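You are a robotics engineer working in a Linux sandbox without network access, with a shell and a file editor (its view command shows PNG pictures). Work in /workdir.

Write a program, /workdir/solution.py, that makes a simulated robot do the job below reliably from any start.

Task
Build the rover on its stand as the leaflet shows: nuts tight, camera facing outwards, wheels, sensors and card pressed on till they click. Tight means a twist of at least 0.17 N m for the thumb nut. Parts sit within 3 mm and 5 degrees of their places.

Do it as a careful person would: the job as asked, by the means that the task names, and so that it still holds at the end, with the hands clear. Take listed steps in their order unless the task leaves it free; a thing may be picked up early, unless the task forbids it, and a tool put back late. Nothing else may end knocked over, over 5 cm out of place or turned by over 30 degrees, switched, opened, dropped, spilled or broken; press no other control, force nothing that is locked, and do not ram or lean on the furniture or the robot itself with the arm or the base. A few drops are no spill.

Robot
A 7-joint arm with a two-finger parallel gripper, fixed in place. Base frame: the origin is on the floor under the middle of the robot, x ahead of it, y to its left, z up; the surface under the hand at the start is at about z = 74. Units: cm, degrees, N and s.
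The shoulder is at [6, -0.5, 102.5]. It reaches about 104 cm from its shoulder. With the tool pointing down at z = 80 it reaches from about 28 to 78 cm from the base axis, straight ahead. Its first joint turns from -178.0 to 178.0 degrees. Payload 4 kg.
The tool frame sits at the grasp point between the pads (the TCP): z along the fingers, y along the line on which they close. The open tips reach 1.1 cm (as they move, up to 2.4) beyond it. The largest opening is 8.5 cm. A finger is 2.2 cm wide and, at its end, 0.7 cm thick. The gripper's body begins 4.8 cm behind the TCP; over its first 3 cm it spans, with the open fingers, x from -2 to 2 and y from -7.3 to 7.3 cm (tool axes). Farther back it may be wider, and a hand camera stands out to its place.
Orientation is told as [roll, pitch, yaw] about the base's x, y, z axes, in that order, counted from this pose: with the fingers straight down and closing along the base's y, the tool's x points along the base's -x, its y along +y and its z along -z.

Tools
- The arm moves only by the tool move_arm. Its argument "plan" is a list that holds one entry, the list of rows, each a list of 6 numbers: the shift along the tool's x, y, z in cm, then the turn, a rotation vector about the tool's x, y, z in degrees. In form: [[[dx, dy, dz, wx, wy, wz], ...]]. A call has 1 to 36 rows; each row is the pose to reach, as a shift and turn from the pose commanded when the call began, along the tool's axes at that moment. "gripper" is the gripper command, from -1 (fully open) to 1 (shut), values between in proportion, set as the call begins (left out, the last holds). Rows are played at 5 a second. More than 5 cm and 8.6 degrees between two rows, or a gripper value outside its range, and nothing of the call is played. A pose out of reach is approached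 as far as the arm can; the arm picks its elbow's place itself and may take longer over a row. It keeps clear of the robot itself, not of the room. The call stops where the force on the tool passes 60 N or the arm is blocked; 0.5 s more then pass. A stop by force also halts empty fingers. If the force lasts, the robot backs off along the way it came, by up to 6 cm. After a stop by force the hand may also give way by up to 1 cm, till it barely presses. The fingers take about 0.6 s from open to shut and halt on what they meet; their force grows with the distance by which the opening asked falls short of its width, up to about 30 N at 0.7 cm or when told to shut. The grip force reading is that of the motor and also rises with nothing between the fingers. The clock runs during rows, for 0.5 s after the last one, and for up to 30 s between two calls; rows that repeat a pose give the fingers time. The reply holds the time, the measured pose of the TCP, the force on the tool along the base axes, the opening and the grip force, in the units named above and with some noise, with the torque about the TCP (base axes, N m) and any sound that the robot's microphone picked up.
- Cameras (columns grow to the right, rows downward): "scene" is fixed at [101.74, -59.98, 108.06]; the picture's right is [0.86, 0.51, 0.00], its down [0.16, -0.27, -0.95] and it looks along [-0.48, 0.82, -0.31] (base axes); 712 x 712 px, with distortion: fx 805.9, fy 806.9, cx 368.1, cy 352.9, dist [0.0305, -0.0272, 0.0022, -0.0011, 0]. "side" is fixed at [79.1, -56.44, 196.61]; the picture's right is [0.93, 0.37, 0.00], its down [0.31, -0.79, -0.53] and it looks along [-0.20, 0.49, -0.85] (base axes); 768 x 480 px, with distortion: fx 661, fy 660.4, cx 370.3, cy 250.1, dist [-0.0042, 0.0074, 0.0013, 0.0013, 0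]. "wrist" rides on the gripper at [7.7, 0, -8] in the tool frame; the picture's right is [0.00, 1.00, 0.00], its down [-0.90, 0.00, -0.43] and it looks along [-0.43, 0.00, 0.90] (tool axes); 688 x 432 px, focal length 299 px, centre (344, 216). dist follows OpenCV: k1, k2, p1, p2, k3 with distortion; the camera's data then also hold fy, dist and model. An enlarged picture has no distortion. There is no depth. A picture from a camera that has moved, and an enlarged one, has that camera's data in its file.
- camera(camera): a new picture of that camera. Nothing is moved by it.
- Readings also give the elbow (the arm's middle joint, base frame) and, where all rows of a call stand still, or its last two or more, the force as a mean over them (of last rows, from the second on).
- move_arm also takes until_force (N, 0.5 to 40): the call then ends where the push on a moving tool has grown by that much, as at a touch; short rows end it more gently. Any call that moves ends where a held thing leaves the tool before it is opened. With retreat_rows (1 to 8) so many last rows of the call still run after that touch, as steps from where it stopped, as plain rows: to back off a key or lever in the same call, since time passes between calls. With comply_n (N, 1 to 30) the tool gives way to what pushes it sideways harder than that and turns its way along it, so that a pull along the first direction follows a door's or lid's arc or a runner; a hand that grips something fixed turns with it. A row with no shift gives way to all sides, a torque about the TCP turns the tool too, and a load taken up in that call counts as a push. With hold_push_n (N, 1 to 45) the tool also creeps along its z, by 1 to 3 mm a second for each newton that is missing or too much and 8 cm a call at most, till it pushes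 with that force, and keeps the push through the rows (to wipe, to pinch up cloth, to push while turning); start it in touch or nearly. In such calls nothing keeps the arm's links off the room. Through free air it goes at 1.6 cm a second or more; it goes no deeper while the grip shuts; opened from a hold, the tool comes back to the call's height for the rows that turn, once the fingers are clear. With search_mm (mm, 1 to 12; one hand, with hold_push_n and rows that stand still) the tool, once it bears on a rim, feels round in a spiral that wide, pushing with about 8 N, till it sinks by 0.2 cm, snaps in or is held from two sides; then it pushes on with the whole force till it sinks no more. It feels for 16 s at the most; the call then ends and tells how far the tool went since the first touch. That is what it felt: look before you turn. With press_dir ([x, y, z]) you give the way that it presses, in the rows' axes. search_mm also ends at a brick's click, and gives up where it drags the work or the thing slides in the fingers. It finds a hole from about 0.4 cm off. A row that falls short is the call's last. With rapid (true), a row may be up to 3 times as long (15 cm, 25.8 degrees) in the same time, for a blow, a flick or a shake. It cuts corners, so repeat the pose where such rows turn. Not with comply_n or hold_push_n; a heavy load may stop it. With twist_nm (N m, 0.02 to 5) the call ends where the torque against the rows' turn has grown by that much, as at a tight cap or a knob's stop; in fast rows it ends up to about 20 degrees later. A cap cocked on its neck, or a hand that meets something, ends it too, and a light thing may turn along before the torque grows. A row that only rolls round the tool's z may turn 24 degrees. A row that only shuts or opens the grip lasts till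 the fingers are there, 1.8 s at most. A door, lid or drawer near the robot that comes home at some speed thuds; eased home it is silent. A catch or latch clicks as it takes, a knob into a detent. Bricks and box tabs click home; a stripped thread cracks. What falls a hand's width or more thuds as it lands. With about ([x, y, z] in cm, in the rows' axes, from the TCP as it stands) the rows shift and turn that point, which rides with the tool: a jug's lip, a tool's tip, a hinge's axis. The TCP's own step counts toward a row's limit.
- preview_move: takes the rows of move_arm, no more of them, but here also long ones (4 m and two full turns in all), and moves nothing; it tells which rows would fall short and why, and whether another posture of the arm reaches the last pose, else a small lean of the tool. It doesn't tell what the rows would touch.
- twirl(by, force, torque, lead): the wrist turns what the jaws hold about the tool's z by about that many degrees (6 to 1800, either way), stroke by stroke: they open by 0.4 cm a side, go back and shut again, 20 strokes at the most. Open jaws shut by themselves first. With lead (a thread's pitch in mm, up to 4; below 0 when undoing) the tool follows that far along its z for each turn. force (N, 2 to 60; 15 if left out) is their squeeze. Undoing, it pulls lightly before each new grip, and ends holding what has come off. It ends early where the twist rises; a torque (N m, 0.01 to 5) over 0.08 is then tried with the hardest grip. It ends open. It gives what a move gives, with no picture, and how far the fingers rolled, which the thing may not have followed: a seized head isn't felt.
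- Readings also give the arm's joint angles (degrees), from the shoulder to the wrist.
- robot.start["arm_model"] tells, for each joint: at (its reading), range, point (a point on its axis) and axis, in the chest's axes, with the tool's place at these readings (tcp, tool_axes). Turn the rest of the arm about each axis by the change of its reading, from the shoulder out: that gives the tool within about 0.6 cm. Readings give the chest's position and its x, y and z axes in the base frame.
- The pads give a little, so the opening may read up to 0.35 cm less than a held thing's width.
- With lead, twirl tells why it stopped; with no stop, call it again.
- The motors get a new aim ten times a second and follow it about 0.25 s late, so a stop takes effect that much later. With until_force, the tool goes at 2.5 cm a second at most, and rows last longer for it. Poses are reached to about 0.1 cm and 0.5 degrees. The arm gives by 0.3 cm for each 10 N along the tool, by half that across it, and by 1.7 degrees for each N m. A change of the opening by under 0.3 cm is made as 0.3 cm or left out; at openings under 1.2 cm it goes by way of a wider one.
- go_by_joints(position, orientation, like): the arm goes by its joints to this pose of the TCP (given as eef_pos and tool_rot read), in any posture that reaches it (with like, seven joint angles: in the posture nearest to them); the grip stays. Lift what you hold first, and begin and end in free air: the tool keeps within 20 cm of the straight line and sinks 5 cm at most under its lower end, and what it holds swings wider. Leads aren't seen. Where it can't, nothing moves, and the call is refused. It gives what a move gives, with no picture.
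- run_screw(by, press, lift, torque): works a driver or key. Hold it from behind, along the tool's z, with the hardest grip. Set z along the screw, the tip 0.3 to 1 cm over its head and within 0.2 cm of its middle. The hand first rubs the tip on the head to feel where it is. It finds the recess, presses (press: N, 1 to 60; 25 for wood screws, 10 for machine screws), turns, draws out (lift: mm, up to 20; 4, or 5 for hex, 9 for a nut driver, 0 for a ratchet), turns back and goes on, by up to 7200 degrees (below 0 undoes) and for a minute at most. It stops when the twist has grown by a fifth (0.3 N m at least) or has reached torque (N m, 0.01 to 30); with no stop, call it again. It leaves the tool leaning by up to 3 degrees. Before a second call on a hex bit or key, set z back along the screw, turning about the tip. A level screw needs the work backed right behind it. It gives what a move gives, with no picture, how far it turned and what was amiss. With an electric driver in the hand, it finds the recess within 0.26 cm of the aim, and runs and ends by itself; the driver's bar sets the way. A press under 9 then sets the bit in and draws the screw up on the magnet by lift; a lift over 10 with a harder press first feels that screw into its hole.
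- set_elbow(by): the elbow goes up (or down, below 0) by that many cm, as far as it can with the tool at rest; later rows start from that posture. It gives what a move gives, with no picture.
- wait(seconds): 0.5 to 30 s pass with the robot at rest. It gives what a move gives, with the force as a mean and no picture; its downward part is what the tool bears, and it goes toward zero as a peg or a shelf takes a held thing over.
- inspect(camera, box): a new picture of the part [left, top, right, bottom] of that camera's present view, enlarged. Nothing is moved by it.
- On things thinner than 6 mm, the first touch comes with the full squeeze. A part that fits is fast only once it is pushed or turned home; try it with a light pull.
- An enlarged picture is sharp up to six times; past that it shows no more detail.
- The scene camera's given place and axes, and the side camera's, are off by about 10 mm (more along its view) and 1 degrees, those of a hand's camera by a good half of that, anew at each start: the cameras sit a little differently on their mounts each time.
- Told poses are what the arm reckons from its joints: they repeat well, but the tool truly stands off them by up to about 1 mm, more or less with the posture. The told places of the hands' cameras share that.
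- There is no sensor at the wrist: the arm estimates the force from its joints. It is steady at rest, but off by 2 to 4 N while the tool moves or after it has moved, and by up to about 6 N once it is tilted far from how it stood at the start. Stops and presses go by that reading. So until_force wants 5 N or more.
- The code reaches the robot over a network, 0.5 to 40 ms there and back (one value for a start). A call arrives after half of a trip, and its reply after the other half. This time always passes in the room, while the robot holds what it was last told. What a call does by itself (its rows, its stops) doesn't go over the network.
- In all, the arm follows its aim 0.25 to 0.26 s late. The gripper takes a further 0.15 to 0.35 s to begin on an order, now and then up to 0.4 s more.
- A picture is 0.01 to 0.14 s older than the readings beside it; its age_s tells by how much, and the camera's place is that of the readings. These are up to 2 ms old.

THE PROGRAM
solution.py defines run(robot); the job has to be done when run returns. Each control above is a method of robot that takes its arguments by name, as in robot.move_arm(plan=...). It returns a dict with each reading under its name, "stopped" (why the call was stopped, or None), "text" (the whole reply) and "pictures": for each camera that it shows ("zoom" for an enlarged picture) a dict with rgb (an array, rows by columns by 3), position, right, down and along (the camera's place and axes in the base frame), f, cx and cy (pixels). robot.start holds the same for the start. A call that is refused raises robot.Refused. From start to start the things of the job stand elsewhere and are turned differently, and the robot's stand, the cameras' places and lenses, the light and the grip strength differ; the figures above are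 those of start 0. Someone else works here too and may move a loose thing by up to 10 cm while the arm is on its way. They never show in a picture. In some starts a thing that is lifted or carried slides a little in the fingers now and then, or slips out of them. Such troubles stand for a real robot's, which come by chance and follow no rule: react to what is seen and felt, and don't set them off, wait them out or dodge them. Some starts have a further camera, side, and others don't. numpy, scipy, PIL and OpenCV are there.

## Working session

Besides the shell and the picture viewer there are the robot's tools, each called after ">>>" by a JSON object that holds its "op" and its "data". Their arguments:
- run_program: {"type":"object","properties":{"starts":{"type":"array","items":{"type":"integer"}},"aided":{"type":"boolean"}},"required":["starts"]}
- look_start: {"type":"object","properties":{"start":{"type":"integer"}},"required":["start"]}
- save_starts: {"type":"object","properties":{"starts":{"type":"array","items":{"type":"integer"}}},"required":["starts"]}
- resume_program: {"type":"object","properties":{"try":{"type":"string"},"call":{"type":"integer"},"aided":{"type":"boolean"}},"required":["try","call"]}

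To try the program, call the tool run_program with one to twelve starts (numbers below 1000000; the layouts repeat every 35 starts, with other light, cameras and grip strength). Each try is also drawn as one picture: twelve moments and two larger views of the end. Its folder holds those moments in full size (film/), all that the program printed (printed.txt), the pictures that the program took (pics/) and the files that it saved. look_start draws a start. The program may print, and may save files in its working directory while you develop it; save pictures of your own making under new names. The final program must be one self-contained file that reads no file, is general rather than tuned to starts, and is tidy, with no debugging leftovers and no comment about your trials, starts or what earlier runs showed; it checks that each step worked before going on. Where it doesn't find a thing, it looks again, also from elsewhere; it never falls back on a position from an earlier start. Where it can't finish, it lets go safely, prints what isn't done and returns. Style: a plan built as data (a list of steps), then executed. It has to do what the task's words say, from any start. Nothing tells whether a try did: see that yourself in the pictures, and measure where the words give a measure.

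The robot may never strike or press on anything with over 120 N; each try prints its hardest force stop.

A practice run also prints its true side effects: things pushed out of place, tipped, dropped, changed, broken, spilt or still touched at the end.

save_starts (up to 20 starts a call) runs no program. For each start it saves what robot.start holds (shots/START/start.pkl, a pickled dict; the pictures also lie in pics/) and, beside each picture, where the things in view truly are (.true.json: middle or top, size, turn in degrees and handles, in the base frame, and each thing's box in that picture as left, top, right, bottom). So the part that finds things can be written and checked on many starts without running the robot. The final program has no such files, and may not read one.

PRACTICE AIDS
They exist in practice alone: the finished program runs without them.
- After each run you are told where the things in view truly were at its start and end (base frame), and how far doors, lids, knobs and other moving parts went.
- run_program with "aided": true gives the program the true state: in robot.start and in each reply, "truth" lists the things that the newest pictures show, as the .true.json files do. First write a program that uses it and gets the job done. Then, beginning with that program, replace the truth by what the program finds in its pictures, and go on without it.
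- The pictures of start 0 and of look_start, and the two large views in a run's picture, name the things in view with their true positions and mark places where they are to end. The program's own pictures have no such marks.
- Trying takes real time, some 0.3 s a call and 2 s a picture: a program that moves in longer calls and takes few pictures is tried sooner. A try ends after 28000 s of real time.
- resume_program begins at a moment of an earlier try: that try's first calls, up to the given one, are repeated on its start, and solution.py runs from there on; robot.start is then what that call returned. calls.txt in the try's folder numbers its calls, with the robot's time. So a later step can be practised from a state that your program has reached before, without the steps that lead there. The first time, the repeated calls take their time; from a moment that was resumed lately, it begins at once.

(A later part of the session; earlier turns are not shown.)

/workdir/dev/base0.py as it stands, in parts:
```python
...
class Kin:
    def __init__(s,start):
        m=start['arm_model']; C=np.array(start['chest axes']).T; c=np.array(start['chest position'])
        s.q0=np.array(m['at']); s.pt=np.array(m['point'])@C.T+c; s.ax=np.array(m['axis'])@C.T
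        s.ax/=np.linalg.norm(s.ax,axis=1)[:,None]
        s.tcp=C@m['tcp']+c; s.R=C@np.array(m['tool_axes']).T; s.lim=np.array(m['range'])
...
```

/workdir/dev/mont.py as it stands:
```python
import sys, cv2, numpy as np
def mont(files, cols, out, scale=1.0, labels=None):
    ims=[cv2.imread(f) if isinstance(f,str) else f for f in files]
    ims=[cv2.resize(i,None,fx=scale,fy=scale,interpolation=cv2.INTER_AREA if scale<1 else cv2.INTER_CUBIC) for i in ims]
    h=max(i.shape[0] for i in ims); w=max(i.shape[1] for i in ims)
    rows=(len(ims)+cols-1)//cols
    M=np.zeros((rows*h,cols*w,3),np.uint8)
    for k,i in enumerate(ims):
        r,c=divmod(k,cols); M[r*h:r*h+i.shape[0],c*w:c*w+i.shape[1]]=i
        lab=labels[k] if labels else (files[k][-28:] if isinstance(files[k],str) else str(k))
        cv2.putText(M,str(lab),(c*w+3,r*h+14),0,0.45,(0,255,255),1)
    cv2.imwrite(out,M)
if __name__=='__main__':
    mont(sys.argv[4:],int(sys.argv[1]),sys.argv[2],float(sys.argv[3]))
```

View /tmp/m.png

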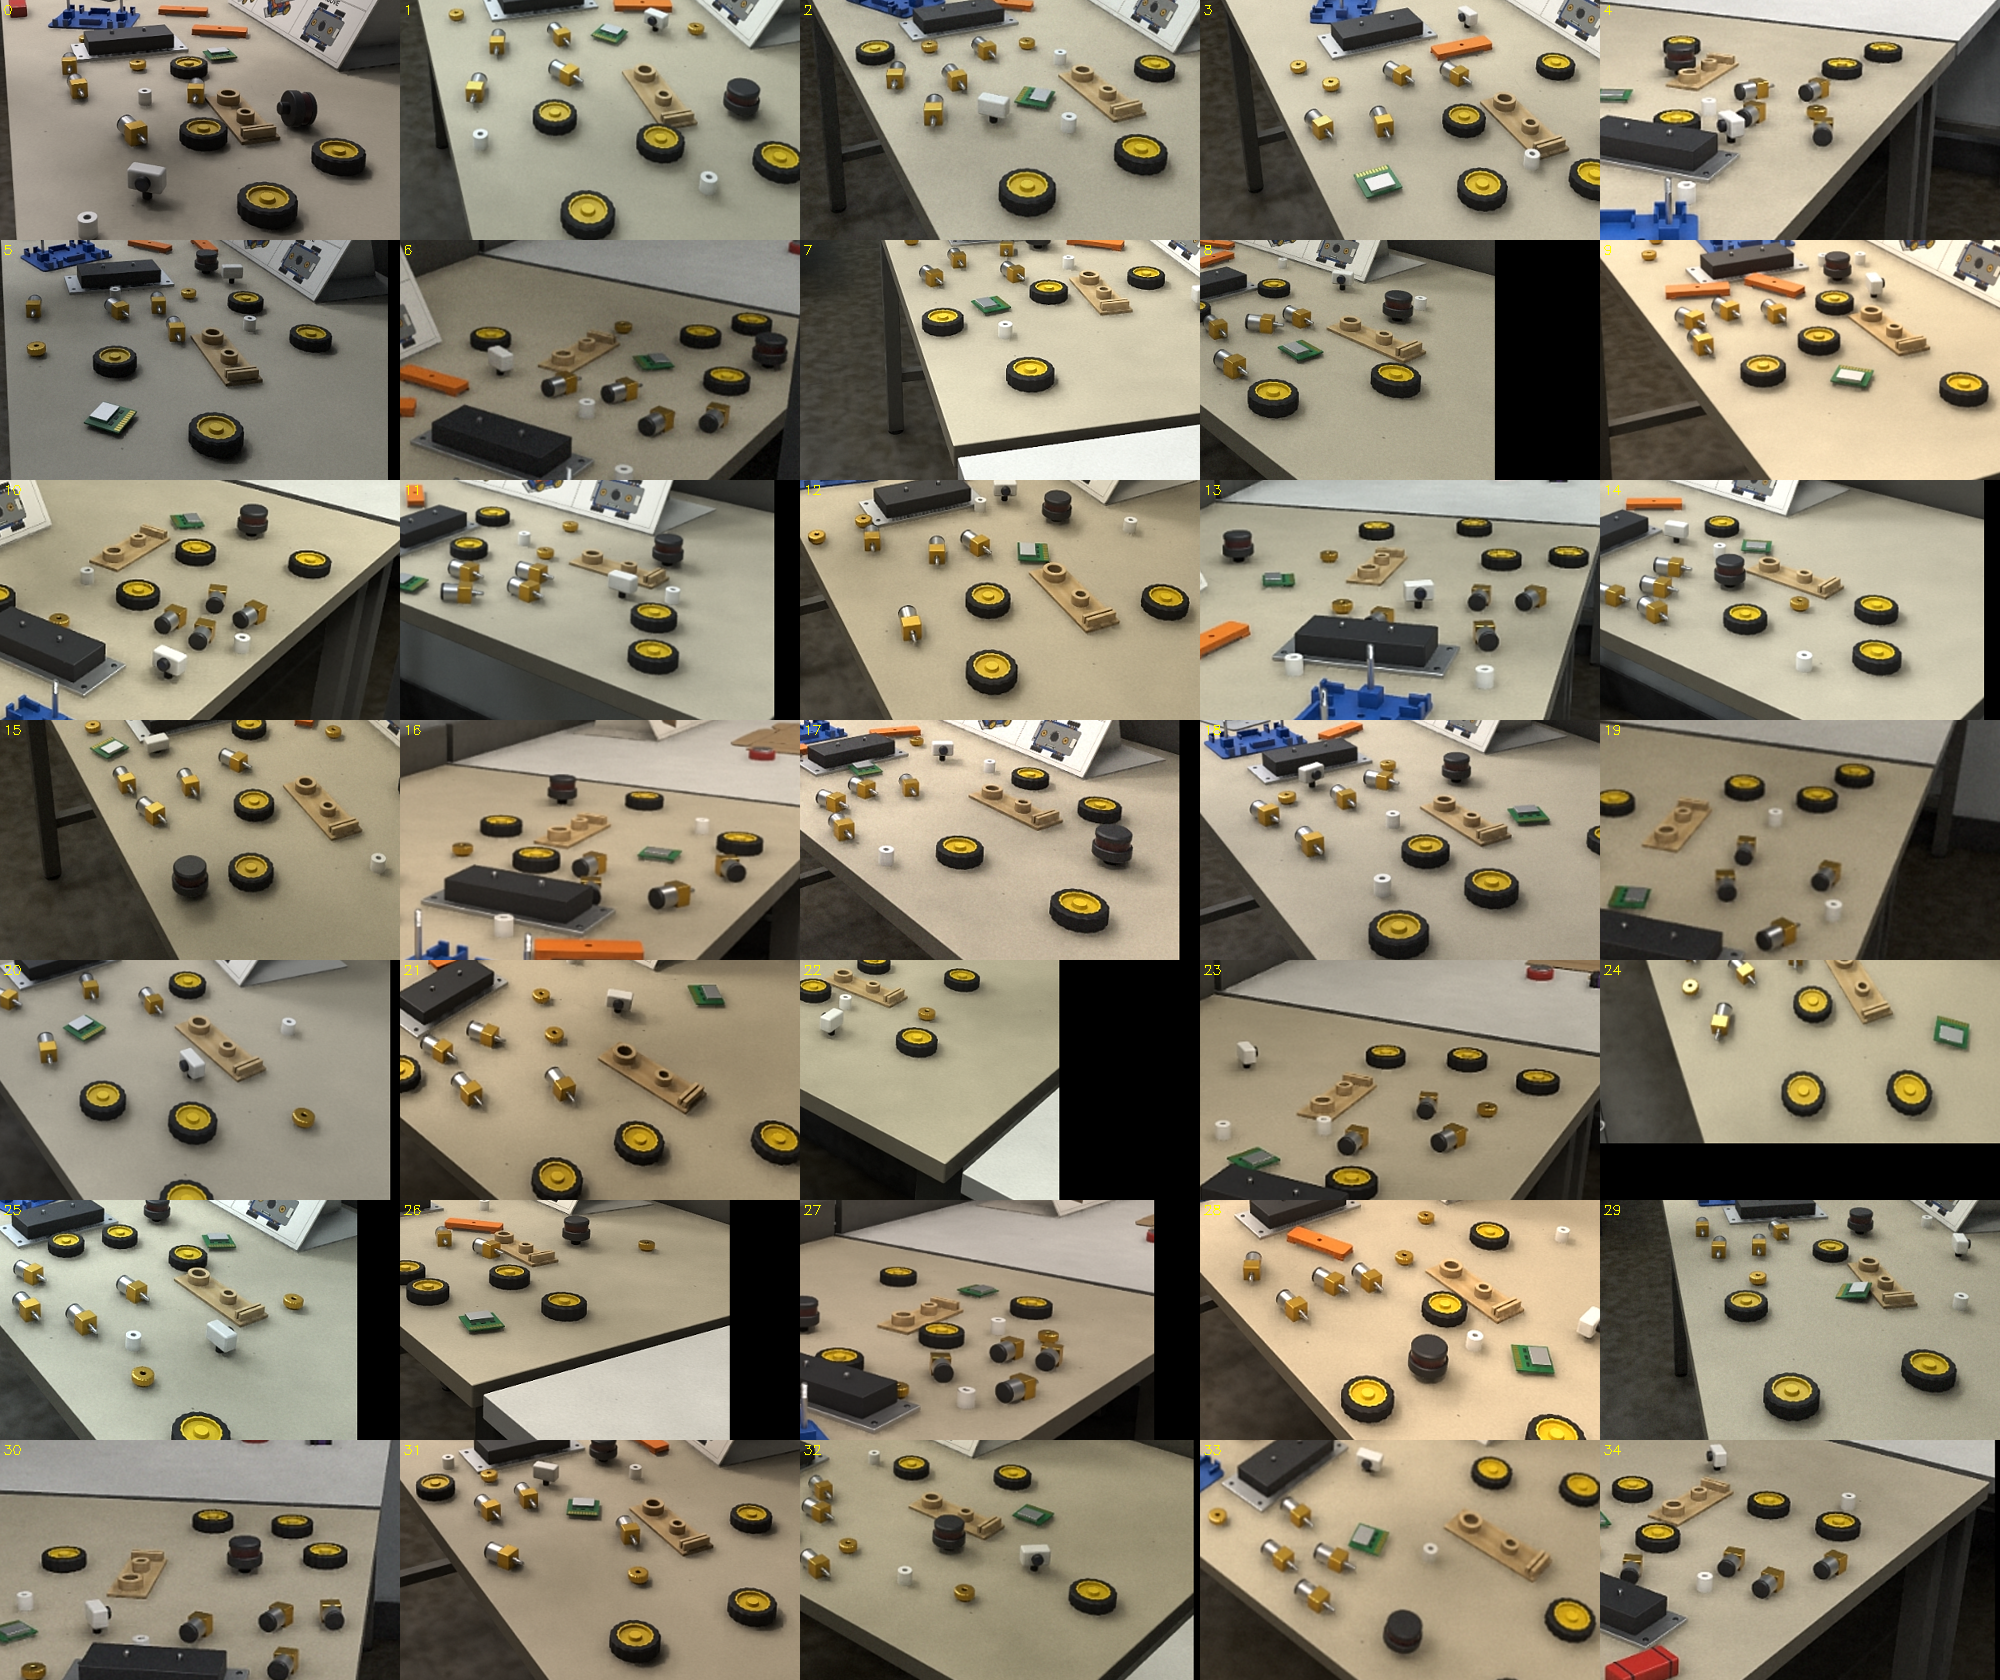

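```bash
cd /workdir; mkdir -p src; cat > src/10_geom.py <<'E'
"""Builds the rover of the leaflet on its stand.

Parts are found by fitting solid models to pictures of the hand camera, which is
first calibrated against the stand. PLAN, at the end, lists the leaflet's steps.
Lengths are in cm and angles in degrees; a pose is a 4 x 4 matrix.
"""
import itertools
from dataclasses import dataclass, field

import cv2
import numpy as np
from scipy.spatial.transform import Rotation

X, Y, Z = np.eye(3)


# ---------------------------------------------------------------- poses

def shift(x=0.0, y=0.0, z=0.0):
    pose = np.eye(4)
    pose[:3, 3] = x, y, z
    return pose


def turn(vector):
    """The turn by a rotation vector."""
    pose = np.eye(4)
    pose[:3, :3] = cv2.Rodrigues(np.radians(np.asarray(vector, float)))[0]
    return pose


def inverse(pose):
    back = np.eye(4)
    back[:3, :3] = pose[:3, :3].T
    back[:3, 3] = -pose[:3, 3] @ pose[:3, :3]
    return back


def carry(pose, points):
    """Points of the pose's frame, told in the outer frame."""
    return np.asarray(points) @ pose[:3, :3].T + pose[:3, 3]


def nudged(pose, step):
    """The pose shifted by step[:3] and turned on the spot by step[3:], in the outer axes."""
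    moved = turn(step[3:]) @ pose
    moved[:3, 3] = pose[:3, 3] + step[:3]
    return moved


def step_between(first, second):
    """The step for which nudged(first, step) is second."""
    spin = Rotation.from_matrix(second[:3, :3] @ first[:3, :3].T).as_rotvec(degrees=True)
    return np.r_[second[:3, 3] - first[:3, 3], spin]


def apart(first, second):
    """Distance and angle between two poses."""
    step = step_between(first, second)
    return norm(step[:3]), norm(step[3:])


def norm(vector):
    return float(np.linalg.norm(vector))


def unit(vectors):
    return vectors / (np.linalg.norm(vectors, axis=-1, keepdims=True) + 1e-12)


def heading(vector):
    return float(np.degrees(np.arctan2(vector[1], vector[0])))


def angle_between(first, second):
    return float(np.degrees(np.arccos(np.clip(unit(first) @ unit(second), -1, 1))))


def wrapped(angle):
    return (angle + 180) % 360 - 180


# ---------------------------------------------------------------- solid models

def circle(radius, x=0.0, y=0.0):
    angles = np.linspace(0, 2 * np.pi, 48 if radius > 0.6 else 24, endpoint=False)
    return np.c_[x + radius * np.cos(angles), y + radius * np.sin(angles)]


def oblong(half_x, half_y, x=0.0, y=0.0, corner=0.0):
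    signs = np.array([(1, 1), (-1, 1), (-1, -1), (1, -1)])
    middles = signs * (half_x - corner, half_y - corner) + (x, y)
    if not corner:
        return middles
    angles = np.radians(np.arange(4)[:, None] * 90 + np.linspace(0, 90, 6))
    return (middles[:, None] + corner * np.stack([np.cos(angles), np.sin(angles)], -1)).reshape(-1, 2)


ALONG_X = turn(unit(np.ones(3)) * 120)  # outlines in (y, z), drawn out along x
ALONG_Y = turn(X * 90)  # outlines in (x, z), drawn out along -y


class Shape:
    """Convex pieces, with sample points on their edges and on their coloured faces."""

    def __init__(self, spacing):
        self.spacing = spacing
        self.edges = np.zeros((0, 14))  # point, tangent, two face normals, smooth, weight
        self.faces = np.zeros((0, 7))  # point, normal, colour
        self.planes = np.zeros((0, 4))  # normal, offset
        self.first_planes = []
        self.corners = np.zeros((0, 3))

    def _add_edges(self, starts, ends, normals, others, weight, contour=True):
        rows = []
        for start, end, normal, other in zip(starts, ends, normals, others):
            length = norm(end - start)
            count = max(1, round(length / self.spacing + 0.013))
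            smooth = contour and normal @ other > 0.9
            share = weight * min(1.0, 2 * length / self.spacing)
            rows += [np.r_[start + (end - start) * (k + 0.5) / count, (end - start) / length,
                           normal, other, smooth, share] for k in range(count)]
        if weight:
            self.edges = np.vstack([self.edges, rows])

    def _add_faces(self, polygons, normals, colour):
        triangles = [(p[0], p[k], p[k + 1], normal) for p, normal in zip(polygons, normals)
                     for k in range(1, len(p) - 1)]
        a, b, c, normal = np.array(triangles).transpose(1, 0, 2)
        areas = np.cumsum(np.linalg.norm(np.cross(b - a, c - a), axis=1) / 2)
        count = max(4, int(areas[-1] / (1.7 * self.spacing) ** 2))
        pick = np.searchsorted(areas, (np.arange(count) + 0.5) * areas[-1] / count)
        spread = (0.5 + np.arange(count)[:, None] * (0.754878, 0.569840)) % 1
        spread = np.where(spread.sum(1, keepdims=True) > 1, 1 - spread, spread)
        points = a[pick] + spread[:, :1] * (b - a)[pick] + spread[:, 1:] * (c - a)[pick]
        self.faces = np.vstack([self.faces, np.c_[points, normal[pick], np.full(count, colour)]])

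    def prism(self, outline, low, high, colour, frame=np.eye(4), top=None, weights=(1, 1, 1)):
        """Adds a piece; weights tell how far its lower, side and upper edges are to be trusted."""
        top = outline if top is None else top
        lower = carry(frame, np.c_[outline, np.full(len(outline), low)])
        upper = carry(frame, np.c_[top, np.full(len(top), high)])
        lower_next, upper_next = np.roll(lower, -1, 0), np.roll(upper, -1, 0)
        sides = unit(np.cross(lower_next - lower, upper - lower))
        sides *= np.sign(((lower - lower.mean(0)) * sides).sum(1))[:, None]
        up = np.tile(frame[:3, 2], (len(lower), 1))
        self._add_edges(lower, lower_next, sides, -up, weights[0])
        self._add_edges(lower, upper, sides, np.roll(sides, 1, 0), weights[1])
        self._add_edges(upper, upper_next, sides, up, weights[2])
        self._add_faces([lower, upper, *np.stack([lower, lower_next, upper_next, upper], 1)],
                        [-up[0], up[0], *sides], colour)
        kept = slice(None, None, 2 if len(lower) > 24 else 1)
        normals = np.vstack([sides[kept], -up[0], up[0]])
        anchors = np.vstack([lower[kept], lower[0], upper[0]])
        self.first_planes.append(len(self.planes))
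        self.planes = np.vstack([self.planes, np.c_[normals, (normals * anchors).sum(1)]])
        self.corners = np.vstack([self.corners, lower[kept], upper[kept]])
        return self

    def mark(self, outline, level, frame=np.eye(4), facing=1, weight=1.0):
        """Adds the border of a hole or a patch on a flat face."""
        points = carry(frame, np.c_[outline, np.full(len(outline), level)])
        normals = np.tile(facing * frame[:3, 2], (len(points), 1))
        self._add_edges(points, np.roll(points, -1, 0), normals, normals, weight, contour=False)
        return self

    @property
    def middle(self):
        return (self.corners.min(0) + self.corners.max(0)) / 2

    @property
    def radius(self):
        return float(np.linalg.norm(self.corners - self.middle, axis=1).max())

    def distance(self, points):
        """How far the points are outside, at the least; below zero inside."""
        heights = points @ self.planes[:, :3].T - self.planes[:, 3]
        return np.maximum.reduceat(heights, self.first_planes, axis=1).min(1)

    def hides(self, points, eye, margin=-0.03):
        """Which points are out of the eye's sight, with the shape grown by the margin."""
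        heights = (points @ self.planes[:, :3].T - self.planes[:, 3] - margin).astype(np.float32)
        rates = ((eye - points) @ self.planes[:, :3].T + 1e-9).astype(np.float32)
        crossings = -heights / rates
        enter = np.maximum.reduceat(np.where(rates < 0, crossings, 0), self.first_planes, axis=1)
        leave = np.minimum.reduceat(np.where(rates > 0, crossings, 1), self.first_planes, axis=1)
        return (np.maximum(enter, 0) < np.minimum(leave, 1)).any(1)

E
cat > src/30_vision.py <<'E'

# ---------------------------------------------------------------- fitting models to pictures

TOLD_MOUNT = np.array([[0, -0.90256, -0.43056, 7.7], [1, 0, 0, 0], [0, -0.43056, 0.90256, -8], [0, 0, 0, 1]])


class View:
    """A picture of the hand camera, the tool's pose for it and the camera's mount on the tool."""

    def __init__(self, picture, mount):
        self.rgb = picture["rgb"]
        self.focal, self.centre = picture["f"], np.array([picture["cx"], picture["cy"]]) - 0.5
        self.size = np.array(self.rgb.shape[1::-1])
        told = shift(*picture["position"])
        told[:3, :3] = Rotation.from_matrix(np.c_[picture["right"], picture["down"], picture["along"]]).as_matrix()
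        self.tool, self.mount = told @ inverse(TOLD_MOUNT), mount
        self.screens = []  # (shape, pose) of what may stand in the way of the sight
        self.tones = np.log(cv2.GaussianBlur(self.rgb.astype(np.float32), (0, 0), 0.8) + 30)
        grey = self.tones.mean(2, keepdims=True)
        self.vivid = grey + 1.7 * (self.tones - grey)
        self.slopes = slopes_of(self.vivid)
        self.grain = max(0.004, float(np.median(np.linalg.norm(self.slopes[0][::4, ::4], axis=2))))

    @property
    def camera(self):
        return self.tool @ self.mount

    def pixels(self, seen):
        """Pixels of points that are told in the camera's frame."""
        return self.centre + self.focal * seen[..., :2] / np.maximum(seen[..., 2:], 0.5)

    def project(self, points):
        return self.pixels(carry(inverse(self.camera), points))

    def on_level(self, pixels, height):
        """Where the rays of the pixels meet a level plane."""
        flat = (np.asarray(pixels, float) - self.centre) / self.focal
        rays = np.concatenate([flat, np.ones_like(flat[..., :1])], -1) @ self.camera[:3, :3].T
        return self.camera[:3, 3] + rays * (height - self.camera[2, 3]) / np.minimum(rays[..., 2:], -0.05)

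    def holds(self, pixels, border=2):
        return ((pixels > border) & (pixels < self.size - 1 - border)).all(-1)

    def sees(self, shape, pose, points):
        """Which of the shape's own points are in the picture and not hidden."""
        eye, placed = self.camera[:3, 3], carry(pose, points)
        seen = self.holds(self.project(placed))
        seen[seen] = ~shape.hides(points[seen], carry(inverse(pose), eye))
        for screen, screen_pose in self.screens:
            back = inverse(screen_pose)
            seen[seen] = ~screen.hides(carry(back, placed[seen]), carry(back, eye), margin=0.04)
        return seen

    def edges_of(self, shape, pose, most=700):
        edges = shape.edges
        sight = unit(carry(inverse(pose), self.camera[:3, 3]) - edges[:, :3])
        first, second = (edges[:, 6:9] * sight).sum(1), (edges[:, 9:12] * sight).sum(1)
        edges = thinned(edges[np.where(edges[:, 12] > 0, first * second < 0, np.maximum(first, second) > 0.1)], most)
        return edges[self.sees(shape, pose, edges[:, :3])]

    def faces_of(self, shape, pose, most=300):
        faces = shape.faces
        sight = unit(carry(inverse(pose), self.camera[:3, 3]) - faces[:, :3])
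        faces = thinned(faces[(faces[:, 3:6] * sight).sum(1) > 0.35], most)
        return faces[self.sees(shape, pose, faces[:, :3] + 0.05 * faces[:, 3:6])]

    def outline(self, edges, pose):
        """Pixels of edge samples and the picture's directions across them."""
        pixels = self.project(carry(pose, edges[:, :3]))
        along = unit(self.project(carry(pose, edges[:, :3] + 0.01 * edges[:, 3:6])) - pixels)
        return pixels, along[:, ::-1] * (1, -1)


def thinned(rows, most):
    return rows if len(rows) <= most else rows[np.linspace(0, len(rows) - 1, most).astype(int)]


def slopes_of(image):
    return [cv2.Sobel(image, cv2.CV_32F, dx, 1 - dx, scale=1 / 8) for dx in (1, 0)]


def sampled(image, pixels):
    grid = pixels.astype(np.float32)
    return cv2.remap(image, grid[..., 0], grid[..., 1], cv2.INTER_LINEAR, borderMode=cv2.BORDER_REPLICATE)


class EdgeMatch:
    """For each visible edge sample of a posed shape, the picture's edges within reach of it."""

    def __init__(self, view, shape, pose, reach):
        self.view, self.edges = view, view.edges_of(shape, pose)
        if not len(self.edges):
            self.edges = shape.edges[:1] * np.r_[np.ones(13), 0]
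        self.scale = view.focal / max(3.0, carry(inverse(view.camera) @ pose, shape.middle)[2])
        self.origins, self.across = view.outline(self.edges, pose)
        span = int(np.clip(reach * self.scale, 3, 40)) + 1
        steps = np.arange(-span, span + 1)
        line = self.origins[:, None] + steps[:, None] * self.across[:, None]
        aside = 1.3 * (self.across[:, ::-1] * (1, -1))[:, None]
        by_x, by_y = (sum(sampled(slope, line + k * aside) for k in (-1, 0, 1)) / 3 for slope in view.slopes)
        cos, sin = self.across[:, :1, None], self.across[:, 1:, None]
        steep = np.linalg.norm(by_x * cos + by_y * sin, axis=2)
        askew = np.linalg.norm(by_x * sin - by_y * cos, axis=2)[:, 1:-1]
        before, here, after = steep[:, :-2], steep[:, 1:-1], steep[:, 2:]
        clear = np.maximum(here - 1.5 * askew - view.grain, 0) * ((here >= before) & (here > after))
        places = steps[1:-1] + np.clip((after - before) / (2 * (2 * here - before - after) + 1e-9), -0.5, 0.5)
        best = np.argsort(-clear, axis=1)[:, :3]
        clear = np.take_along_axis(clear, best, 1)
        self.places = np.take_along_axis(places, best, 1)
        self.strengths = clear / (clear + 2 * view.grain + 0.008)

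    def offsets(self, in_camera):
        """How far the samples have moved across their edges, for a pose told in the camera's frame."""
        return ((self.view.pixels(carry(in_camera, self.edges[:, :3])) - self.origins) * self.across).sum(1)

    def gaps(self, offsets, tolerance):
        """The way to each sample's likeliest edge, in pixels, and the trust in it."""
        gaps = self.places - offsets[:, None]
        trust = self.strengths * np.exp(-0.5 * (gaps / max(0.9, tolerance * self.scale)) ** 2)
        pick = np.arange(len(gaps)), trust.argmax(1)
        return gaps[pick], trust[pick] * self.edges[:, 13]


def adjust(matches, in_cameras, values, spreads, tolerances):
    """Robust least squares over values, expected near zero; in_cameras(values) gives each match's pose."""
    def offsets(at):
        return [match.offsets(pose) for match, pose in zip(matches, in_cameras(at))]

    prior = np.diag(1 / np.square(spreads))
    base = np.concatenate(offsets(values))
    rates = np.stack([(np.concatenate(offsets(values + step)) - base) / 1e-3
                      for step in 1e-3 * np.eye(len(values))], 1)
    for tolerance in tolerances:
        gaps, trust = np.concatenate([match.gaps(now, tolerance) for match, now in zip(matches, offsets(values))], 1)
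        weighted = rates.T * trust * 0.1
        values = values + np.linalg.solve(weighted @ rates + prior, weighted @ gaps - prior @ values)
    return values


LYING = (3, 3, 0.003, 0.02, 0.02, 30)  # spreads of a pose's six values
LEANING = (3, 3, 0.1, 2, 2, 30)
FREE = (3, 3, 3, 30, 30, 30)


def fit(views, shape, pose, spreads=LYING, reaches=(0.4, 0.2, 0.08)):
    """The pose near the given one whose edges agree best with the pictures."""
    centred, back = pose @ shift(*shape.middle), shift(*-shape.middle)
    cameras = [inverse(view.camera) for view in views]
    step = np.zeros(6)
    for reach in reaches:
        matches = [EdgeMatch(view, shape, nudged(centred, step) @ back, reach) for view in views]
        step = adjust(matches, lambda at: [camera @ nudged(centred, at) @ back for camera in cameras],
                      step, spreads, reach * np.array([0.6, 0.6, 0.45, 0.35, 0.25, 0.25]))
    return nudged(centred, step) @ back


def edge_score(view, shape, pose, tolerance=0.04):
    """From 0 to 1: how much of the shape's visible outline the picture shows."""
    match = EdgeMatch(view, shape, pose, 2 * tolerance)
    trust = match.gaps(np.zeros(len(match.edges)), tolerance)[1]
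    return float(trust.sum() / (match.edges[:, 13].sum() + 3))

E
cat > dev/lib.py <<'E'
import glob,sys,pickle,json,time
sys.path.insert(0,'/workdir/dev')
for _f in sorted(glob.glob('/workdir/src/*.py')):
    exec(compile(open(_f).read(),_f,'exec'),globals())
from mont import mont
np.set_printoptions(precision=3,suppress=True,linewidth=160)
def overlay(view,items,k=1.0,col=(0,255,0)):
    im=cv2.resize(view.rgb[...,::-1],None,fx=k,fy=k,interpolation=cv2.INTER_CUBIC)
    for shape,pose in items:
        e=view.edges_of(shape,pose,3000)
        if not len(e): continue
        px,n=view.outline(e,pose); px=(px+.5)*k-.5
        for p in px: cv2.circle(im,(int(p[0]*16),int(p[1]*16)),10,col,-1,cv2.LINE_AA,4)
    return im
E
cat > dev/calib0.py <<'E'
# feature based hand-eye calibration of start 0, to bootstrap the measuring
from lib import *
from scipy.optimize import least_squares
L=pickle.load(open('../runs/005_start0/log.pkl','rb'))
obs={1:{'pa':(286,155),'pb':(332,298)},3:{'pa':(266,252),'pb':(409,278)},5:{'pb':(404,192),'pa':(364,296)},7:{'pb':(371,175),'pa':(269,261)},
 9:{'sa':(440,64),'sb':(256,364)},11:{'sa':(258,145),'sb':(421,401)},13:{'sa':(213,368),'sb':(504,268)},
 17:{'ha':(322,14),'hb':(360,328),'c':(341,169)},19:{'ha':(152,134),'hb':(449,251),'c':(305,209),'k':(546,302)},21:{'hb':(398,121),'ha':(277,333),'c':(330,259),'k':(461,41)},23:{'ha':(528,108),'hb':(258,261),'c':(383,211),'k':(182,322)}}
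V={i:View(L[i][1],TOLD_MOUNT) for i in obs}
def tri(rays):
    A=sum(np.eye(3)-np.outer(d,d) for o,d in rays); b=sum((np.eye(3)-np.outer(d,d))@o for o,d in rays); return np.linalg.solve(A,b)
def res(x,ob,show=False):
    rays={}
    for i,o in ob.items():
        v=V[i]; v.mount=nudged(TOLD_MOUNT,x)
        for k,p in o.items(): rays.setdefault(k,[]).append((v.camera[:3,3],unit(v.camera[:3,:3]@np.r_[(p-v.centre)/v.focal,1])))
    P={k:tri(r) for k,r in rays.items()}
    if show: print(P)
    return np.concatenate([V[i].project(P[k])-p for i,o in ob.items() for k,p in o.items()])
import copy
best=None
for sw in itertools.product((0,1),repeat=3):
    ob=copy.deepcopy(obs)
    for s,i in zip(sw,(7,11,13)):
        if s: ks=list(ob[i]); ob[i]=dict(zip(ks[::-1],ob[i].values()))
    r=least_squares(res,np.zeros(6),args=(ob,),diff_step=None,x_scale=1,jac='3-point')
    if best is None or r.cost<best[0].cost: best=r,ob
r,ob=best; print(r.x,res(r.x,ob,True))
E
cd dev; python3 calib0.py
```

```text
{'pa': array([48.813, 25.344, 77.969]), 'pb': array([43.787, 20.457, 77.964]), 'sa': array([38.094, 35.925, 81.841]), 'sb': array([25.479, 31.233, 81.905]), 'ha': array([24.547, 64.277, 74.423]), 'hb': array([22.024, 51.084, 74.393]), 'c': array([23.275, 57.682, 75.645]), 'k': array([21.168, 46.728, 75.729])}
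[ 3.152 -0.263 -6.386 -0.629 -0.413  0.412] [-0.111 -0.688 -0.478  0.355 -0.338 -0.99  -0.721 -0.08   0.02  -0.619  0.854 -0.11  -0.663  0.858  0.375  0.61  -0.043  0.556  0.963 -0.354 -0.359 -0.306
 -0.571  0.95  -0.013  0.193  0.141 -0.652 -0.392 -0.956 -0.244  0.153 -0.518  0.73   0.322  0.833  0.11  -0.008  0.532 -0.826 -1.402  0.247  0.146 -0.061
  0.17  -1.028  0.103  0.754  0.223 -1.357  0.88   0.64   0.412  0.03   0.331 -0.24   0.244  0.83 ]
```

```bash
cd /workdir/dev; sed -i "s/for k,p in o.items()\])$/for k,p in o.items()]+[[100*(P['sa'][2]-80.4),100*(P['sb'][2]-80.4)]])/" calib0.py; python3 calib0.py
```

```text
{'pa': array([48.491, 24.55 , 77.544]), 'pb': array([44.617, 20.652, 77.543]), 'sa': array([36.66 , 35.503, 80.394]), 'sb': array([26.835, 31.658, 80.406]), 'ha': array([24.085, 62.491, 74.455]), 'hb': array([22.286, 52.114, 74.436]), 'c': array([23.175, 57.303, 75.415]), 'k': array([21.674, 48.688, 75.49 ])}
[ 0.287 -0.331 -0.533 -0.497 -0.307 -0.573] [ 0.053 -0.618 -0.196  0.521 -0.364 -1.147 -0.704  0.005 -0.418 -0.305  0.618  0.195 -1.211  0.635 -0.027  0.273  0.113  0.408  1.159 -0.309 -0.544  0.194
 -0.799  1.212 -0.206 -0.084  0.041 -0.86  -0.684 -0.952 -0.266  0.241 -0.589  0.692  0.524  0.41   0.255 -0.032  0.525 -1.086 -1.135  0.46   0.31   0.034
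  0.592 -1.031  0.263  0.812  0.1   -1.266  1.274  0.936  0.63  -0.044  0.25  -0.116  0.374  0.613 -0.593  0.599]
```

```bash
cd /workdir/dev; cat >> lib.py <<'E'
def ortho(view,pose,z,xr,yr,k=50):
    xs=np.arange(xr[0],xr[1],1/k); ys=np.arange(yr[1],yr[0],-1/k)
    P=np.stack([*np.meshgrid(xs,ys),np.full((len(ys),len(xs)),z)],-1)
    px=view.project(carry(pose,P)).astype(np.float32)
    im=cv2.remap(view.rgb[...,::-1].copy(),px[...,0],px[...,1],cv2.INTER_CUBIC); o=im.copy()
    for x in range(int(np.ceil(xr[0])),int(xr[1])+1):
        u=int(round((x-xr[0])*k)); cv2.line(o,(u,0),(u,len(ys)),(0,255,0),1); cv2.putText(o,str(x),(u+2,len(ys)-3),0,.4,(0,0,255)); cv2.putText(im,str(x),(u+2,len(ys)-3),0,.4,(0,0,255))
    for y in range(int(np.ceil(yr[0])),int(yr[1])+1):
        u=int(round((yr[1]-y)*k)); cv2.line(o,(0,u),(len(xs),u),(0,255,0),1); cv2.putText(o,str(y),(2,u-2),0,.4,(0,0,255)); cv2.putText(im,str(y),(2,u-2),0,.4,(0,0,255))
    return cv2.addWeighted(im,.75,o,.25,0)
E
cat > m1.py <<'E'
from lib import *
L=pickle.load(open('../runs/005_start0/log.pkl','rb'))
M=nudged(TOLD_MOUNT,np.array([ 0.287,-0.331,-0.533,-0.497,-0.307,-0.573]))
V=lambda i:View(L[i][1],M)
ch=shift(31.747,33.58,74.03)@turn(Z*21.37); st=shift(46.554,22.6,74.03)@turn(Z*45.2); de=shift(23.185,57.3,74.03)@turn(Z*-99.83)
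mont([ortho(V(9),ch,.4,(-8.5,8.5),(-6.5,6.5)),ortho(V(15),ch,.4,(-8.5,8.5),(-6.5,6.5)),ortho(V(1),st,.4,(-10,10),(-5,5),42),ortho(V(19),de,.4,(-8,12),(-5,5),42)],2,'/tmp/m.png')
for i,p in ((9,ch),(15,ch),(1,st),(19,de)): print(carry(inverse(p),V(i).camera[:3,3]))
E
python3 m1.py
```

```text
[ 0.023  0.41  24.624]
[-0.581 15.421 18.961]
[ 0.353 -1.208 25.575]
[-2.835  9.293 21.863]
```

View /tmp/m.png

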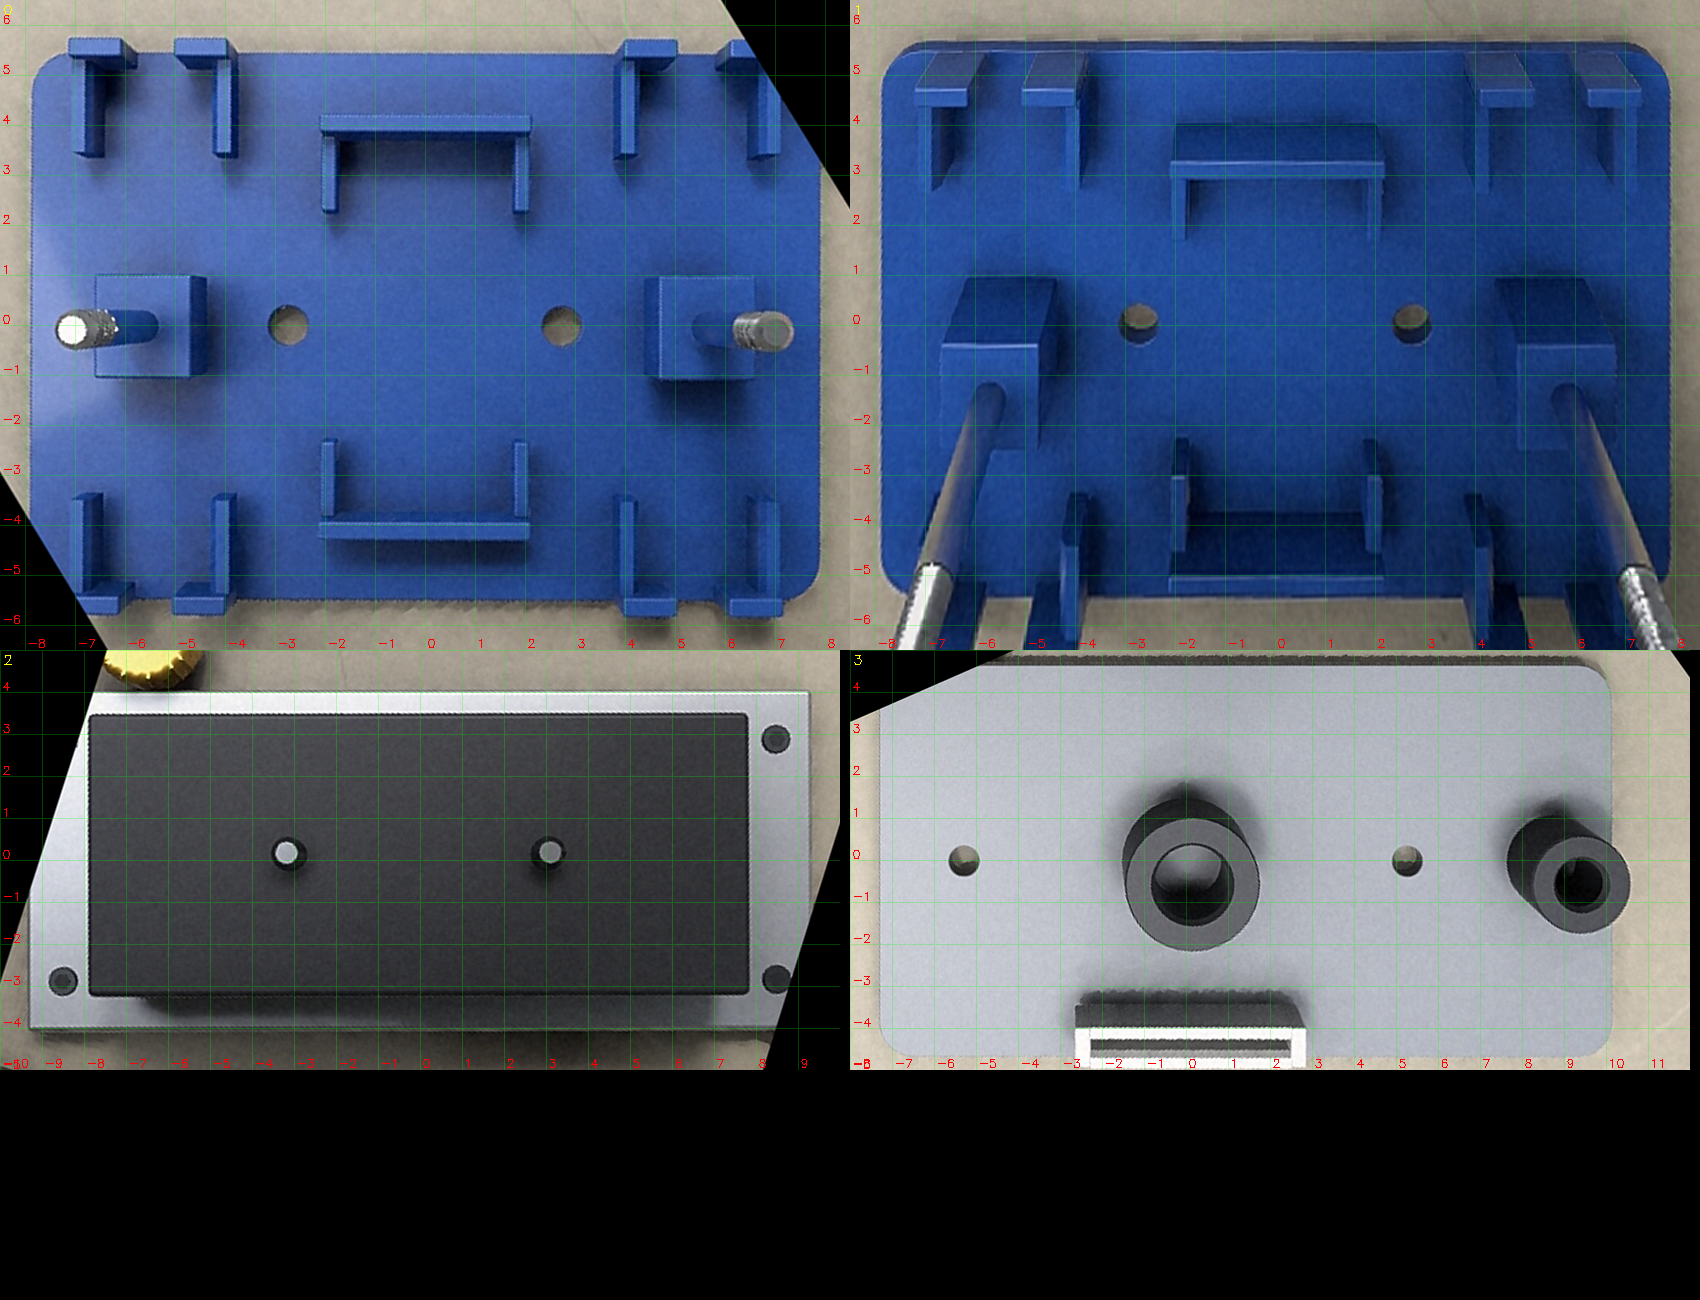

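```bash
cd /workdir/dev; cat > dimfit.py <<'E'
from lib import *
def mirror(): return itertools.product((-1,1),repeat=2)
def span(x0,x1,y0,y1): return oblong(abs(x1-x0)/2,abs(y1-y0)/2,(x0+x1)/2,(y0+y1)/2)
def dimfit(objs,mount,free_mount=True,reaches=(0.3,0.2,0.12,0.08,0.06),viewnoise=(0.02,0.03),fixz=False):
    """objs: dict(build, dims, pose, views, spreads)"""
    views=[v for o in objs for v in o['views']]
    for v in views:
        if not hasattr(v,'tool0'): v.tool0=v.tool.copy(); v.d=np.zeros(6)
    for reach in reaches:
      for o in objs:
        o['shape']=o['build'](**o['dims']); sh=o['shape']
        o['dP']=[]
        for k in o['dims']:
            s2=o['build'](**{**o['dims'],k:o['dims'][k]+1e-5}); o['dP'].append((s2.edges[:,:3]-sh.edges[:,:3])/1e-5 if len(s2.edges)==len(sh.edges) else 0*sh.edges[:,:3])
        sh.edges=np.c_[sh.edges,np.arange(len(sh.edges))]
        o['dd']=np.zeros(len(o['dims']))
        for v in o['views']: v.mount=nudged(TOLD_MOUNT,mount)
        o['m']=[EdgeMatch(v,sh,o['pose'],reach) for v in o['views']]
      for tol in (.6,.45,.3,.25):
        n=6+sum(6+len(o['dims'])+6*len(o['views']) for o in objs); H=np.zeros((n,n)); g=np.zeros(n); at=6
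        H[:6,:6]+=np.eye(6)*(1e-2 if free_mount else 1e12)
        for o in objs:
            nd=len(o['dims']); io=np.arange(at,at+6+nd); at+=6+nd
            H[io,io]+=np.r_[1/np.square(o.get('spreads',(3,3,1,.001,.001,30))),np.full(nd,30.)]
            for v,m in zip(o['views'],o['m']):
                iv=np.arange(at,at+6); at+=6
                idx=m.edges[:,14].astype(int); dP=np.array([d[idx] for d in o['dP']]).reshape(nd,len(idx),3)
                def f(x):
                    P=m.edges[:,:3]+np.tensordot(o['dd']+x[12:12+nd],dP,1)
                    T=inverse(nudged(v.tool0,v.d+x[-6:])@nudged(TOLD_MOUNT,mount+x[:6]))@nudged(o['pose'],x[6:12])
                    return ((v.pixels(carry(T,P))-m.origins)*m.across).sum(1)
                N=18+nd; b=f(np.zeros(N)); J=np.stack([(f(e*1e-4)-b)/1e-4 for e in np.eye(N)],1)
                gap,w=m.gaps(b,reach*tol); w=w*.1; ii=np.r_[np.arange(6),io,iv]
                H[np.ix_(ii,ii)]+=(J.T*w)@J; g[ii]+=(J.T*w)@gap
                pw=1/np.repeat(viewnoise,3)**2; H[iv,iv]+=pw; g[iv]-=pw*v.d
        x=np.linalg.solve(H,g); mount=mount+x[:6]; at=6
        for o in objs:
            nd=len(o['dims']); o['pose']=nudged(o['pose'],x[at:at+6]); o['dd']+=x[at+6:at+6+nd]; at+=6+nd
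            for v in o['views']: v.d=v.d+x[at:at+6]; v.tool=nudged(v.tool0,v.d); at+=6
      for o in objs:
        for k,d in zip(o['dims'],o['dd']): o['dims'][k]+=d
    for o in objs:
        o['shape']=o['build'](**o['dims'])
        for v in o['views']: v.mount=nudged(TOLD_MOUNT,mount)
        print(o['build'].__name__,o['pose'][:3,3],round(heading(o['pose'][:3,0]),2),o['pose'][:3,2],' '.join(f'{k}={v:.3f}' for k,v in o['dims'].items()),[round(edge_score(v,o['shape'],o['pose']),2) for v in o['views']])
    print('mount',mount,'view noise',np.std([v.d for v in views],0))
    return mount
def show(objs,out='/tmp/m.png',cols=3,sc=1,crop=0):
    mont([overlay(v,[(o['shape'],o['pose'])])[:,crop:688-crop] for o in objs for v in o['views']],cols,out,sc)
E
cat > m2.py <<'E'
from dimfit import *
L=pickle.load(open('../runs/005_start0/log.pkl','rb'))
m=np.array([ 0.287,-0.331,-0.4,-0.497,-0.307,-0.573])
V=lambda *ii:[View(L[i][1],nudged(TOLD_MOUNT,m)) for i in ii]
def stand(px,py,pz,bx,by,bz,pin,pr,pt,ph,pc,sx,sy,sr,sz):
    s=Shape(.25).prism(oblong(px,py),0,pz,0,weights=(.1,1,1)).prism(oblong(bx,by),pz,bz,0)
    for a in (-1,1):
        s.prism(circle(pr,a*pin),bz,pc,0).prism(circle(pr,a*pin),pc,ph,0,top=circle(pt,a*pin),weights=(0,1,3))
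    for a,b in mirror(): s.mark(circle(sr,a*sx,b*sy),sz)
    return s
def chassis(t,cr,hx,hr,post,bx,by,bz,ex,ey0,ey1,ez,sx0,sx1,sy0,sz,m0,m1,my0,my1,mz,f0,f1,fy1,fz,pr,pt,pc):
    s=Shape(.25).prism(oblong(7.8,5.4,corner=cr),0,t,0,weights=(.2,1,1))
    for a in (-1,1):
        s.mark(circle(hr,a*hx),t).prism(oblong(bx,by,a*post),t,bz,0).prism(span(-ex,ex,a*ey0,a*ey1),t,ez,0)
        s.prism(circle(pr,a*post),bz,pc,0).prism(circle(pr,a*post),pc,6.4,0,top=circle(pt,a*post),weights=(0,1,3))
    for a,b in mirror():
        s.prism(span(a*sx0,a*sx1,b*sy0,b*ey0),t,sz,0)
        for c in (-1,1):
            s.prism(span(a*post+c*m0,a*post+c*m1,b*my0,b*my1),t,mz,0).prism(span(a*post+c*f0,a*post+c*f1,b*my1,b*fy1),t,fz,0)
    return s
def deck(t,cx,cr,post,hr,r1,i1,z1,kx,r2,i2,lx,ly,lw,lz,ix,iw):
    s=Shape(.25).prism(oblong(8.6,4.6,cx,corner=cr),0,t,0,weights=(.2,1,1))
    for a in (-1,1): s.mark(circle(hr,a*post),t)
    s.prism(circle(r1),t,z1,0).mark(circle(i1),z1).prism(circle(r2,kx),t,1.6,0).mark(circle(i2,kx),1.6)
    return s.prism(oblong(lx,lw,0,ly),t,lz,0).mark(oblong(ix,iw,0,ly),lz)
objs=[dict(build=stand,dims=dict(px=9.25,py=4,pz=.4,bx=7,by=3,bz=3,pin=2.7,pr=.35,pt=.22,ph=3.55,pc=3.4,sx=8.4,sy=2.8,sr=.33,sz=.45),pose=shift(46.554,22.6,74.0)@turn(Z*45.2),views=V(1,3,5,7)),
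dict(build=chassis,dims=dict(t=.4,cr=1,hx=2.7,hr=.39,post=5.2,bx=.9,by=.93,bz=2.1,ex=2,ey0=3.7,ey1=4,ez=1.6,sx0=1.7,sx1=2,sy0=2.2,sz=1.3,m0=1.16,m1=1.45,my0=3.25,my1=5.1,mz=1.5,f0=.5,f1=1.45,fy1=5.4,fz=1.9,pr=.3,pt=.2,pc=6.25),pose=shift(31.7,33.55,74.0)@turn(Z*21.37),views=V(9,11,13,15)),
dict(build=deck,dims=dict(t=.4,cx=1.4,cr=1,post=5.2,hr=.36,r1=1.5,i1=.93,z1=1.5,kx=8.6,r2=1.08,i2=.63,lx=2.6,ly=-3.9,lw=.45,lz=1.25,ix=2.25,iw=.2),pose=shift(23.185,57.3,74.0)@turn(Z*-99.83),views=V(17,19,21,23))]
m=dimfit(objs,m,reaches=(.25,.2,.15,.1,.08,.06))
show(objs)
E
time python3 m2.py
```

```text
stand [46.588 22.59  73.964] 44.88 [-0.  0.  1.] px=9.087 py=3.963 pz=0.669 bx=6.966 by=2.969 bz=3.020 pin=2.705 pr=0.346 pt=0.230 ph=3.652 pc=3.484 sx=8.317 sy=2.810 sr=0.337 sz=0.669 [0.81, 0.68, 0.73, 0.68]
chassis [31.763 33.568 74.016] 20.73 [-0. -0.  1.] t=0.379 cr=0.782 hx=2.704 hr=0.386 post=5.215 bx=0.885 by=0.942 bz=1.968 ex=1.980 ey0=3.669 ey1=3.996 ez=1.563 sx0=1.723 sx1=1.988 sy0=2.233 sz=1.148 m0=1.138 m1=1.507 my0=3.313 my1=5.072 mz=1.328 f0=0.504 f1=1.485 fy1=5.400 fz=1.662 pr=0.295 pt=0.202 pc=6.303 [0.69, 0.69, 0.69, 0.64]
deck [23.199 57.29  74.036] -100.37 [-0. -0.  1.] t=0.389 cx=1.410 cr=0.825 post=5.207 hr=0.353 r1=1.480 i1=0.922 z1=1.595 kx=8.618 r2=1.075 i2=0.617 lx=2.590 ly=-3.807 lw=0.457 lz=1.309 ix=2.253 iw=0.203 [0.79, 0.83, 0.81, 0.75]
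mount [ 0.142 -0.16  -0.266 -0.345 -0.231 -0.003] view noise [0.006 0.009 0.006 0.005 0.003 0.002]
real	0m13.441s
user	0m15.841s
sys	0m0.136s
```

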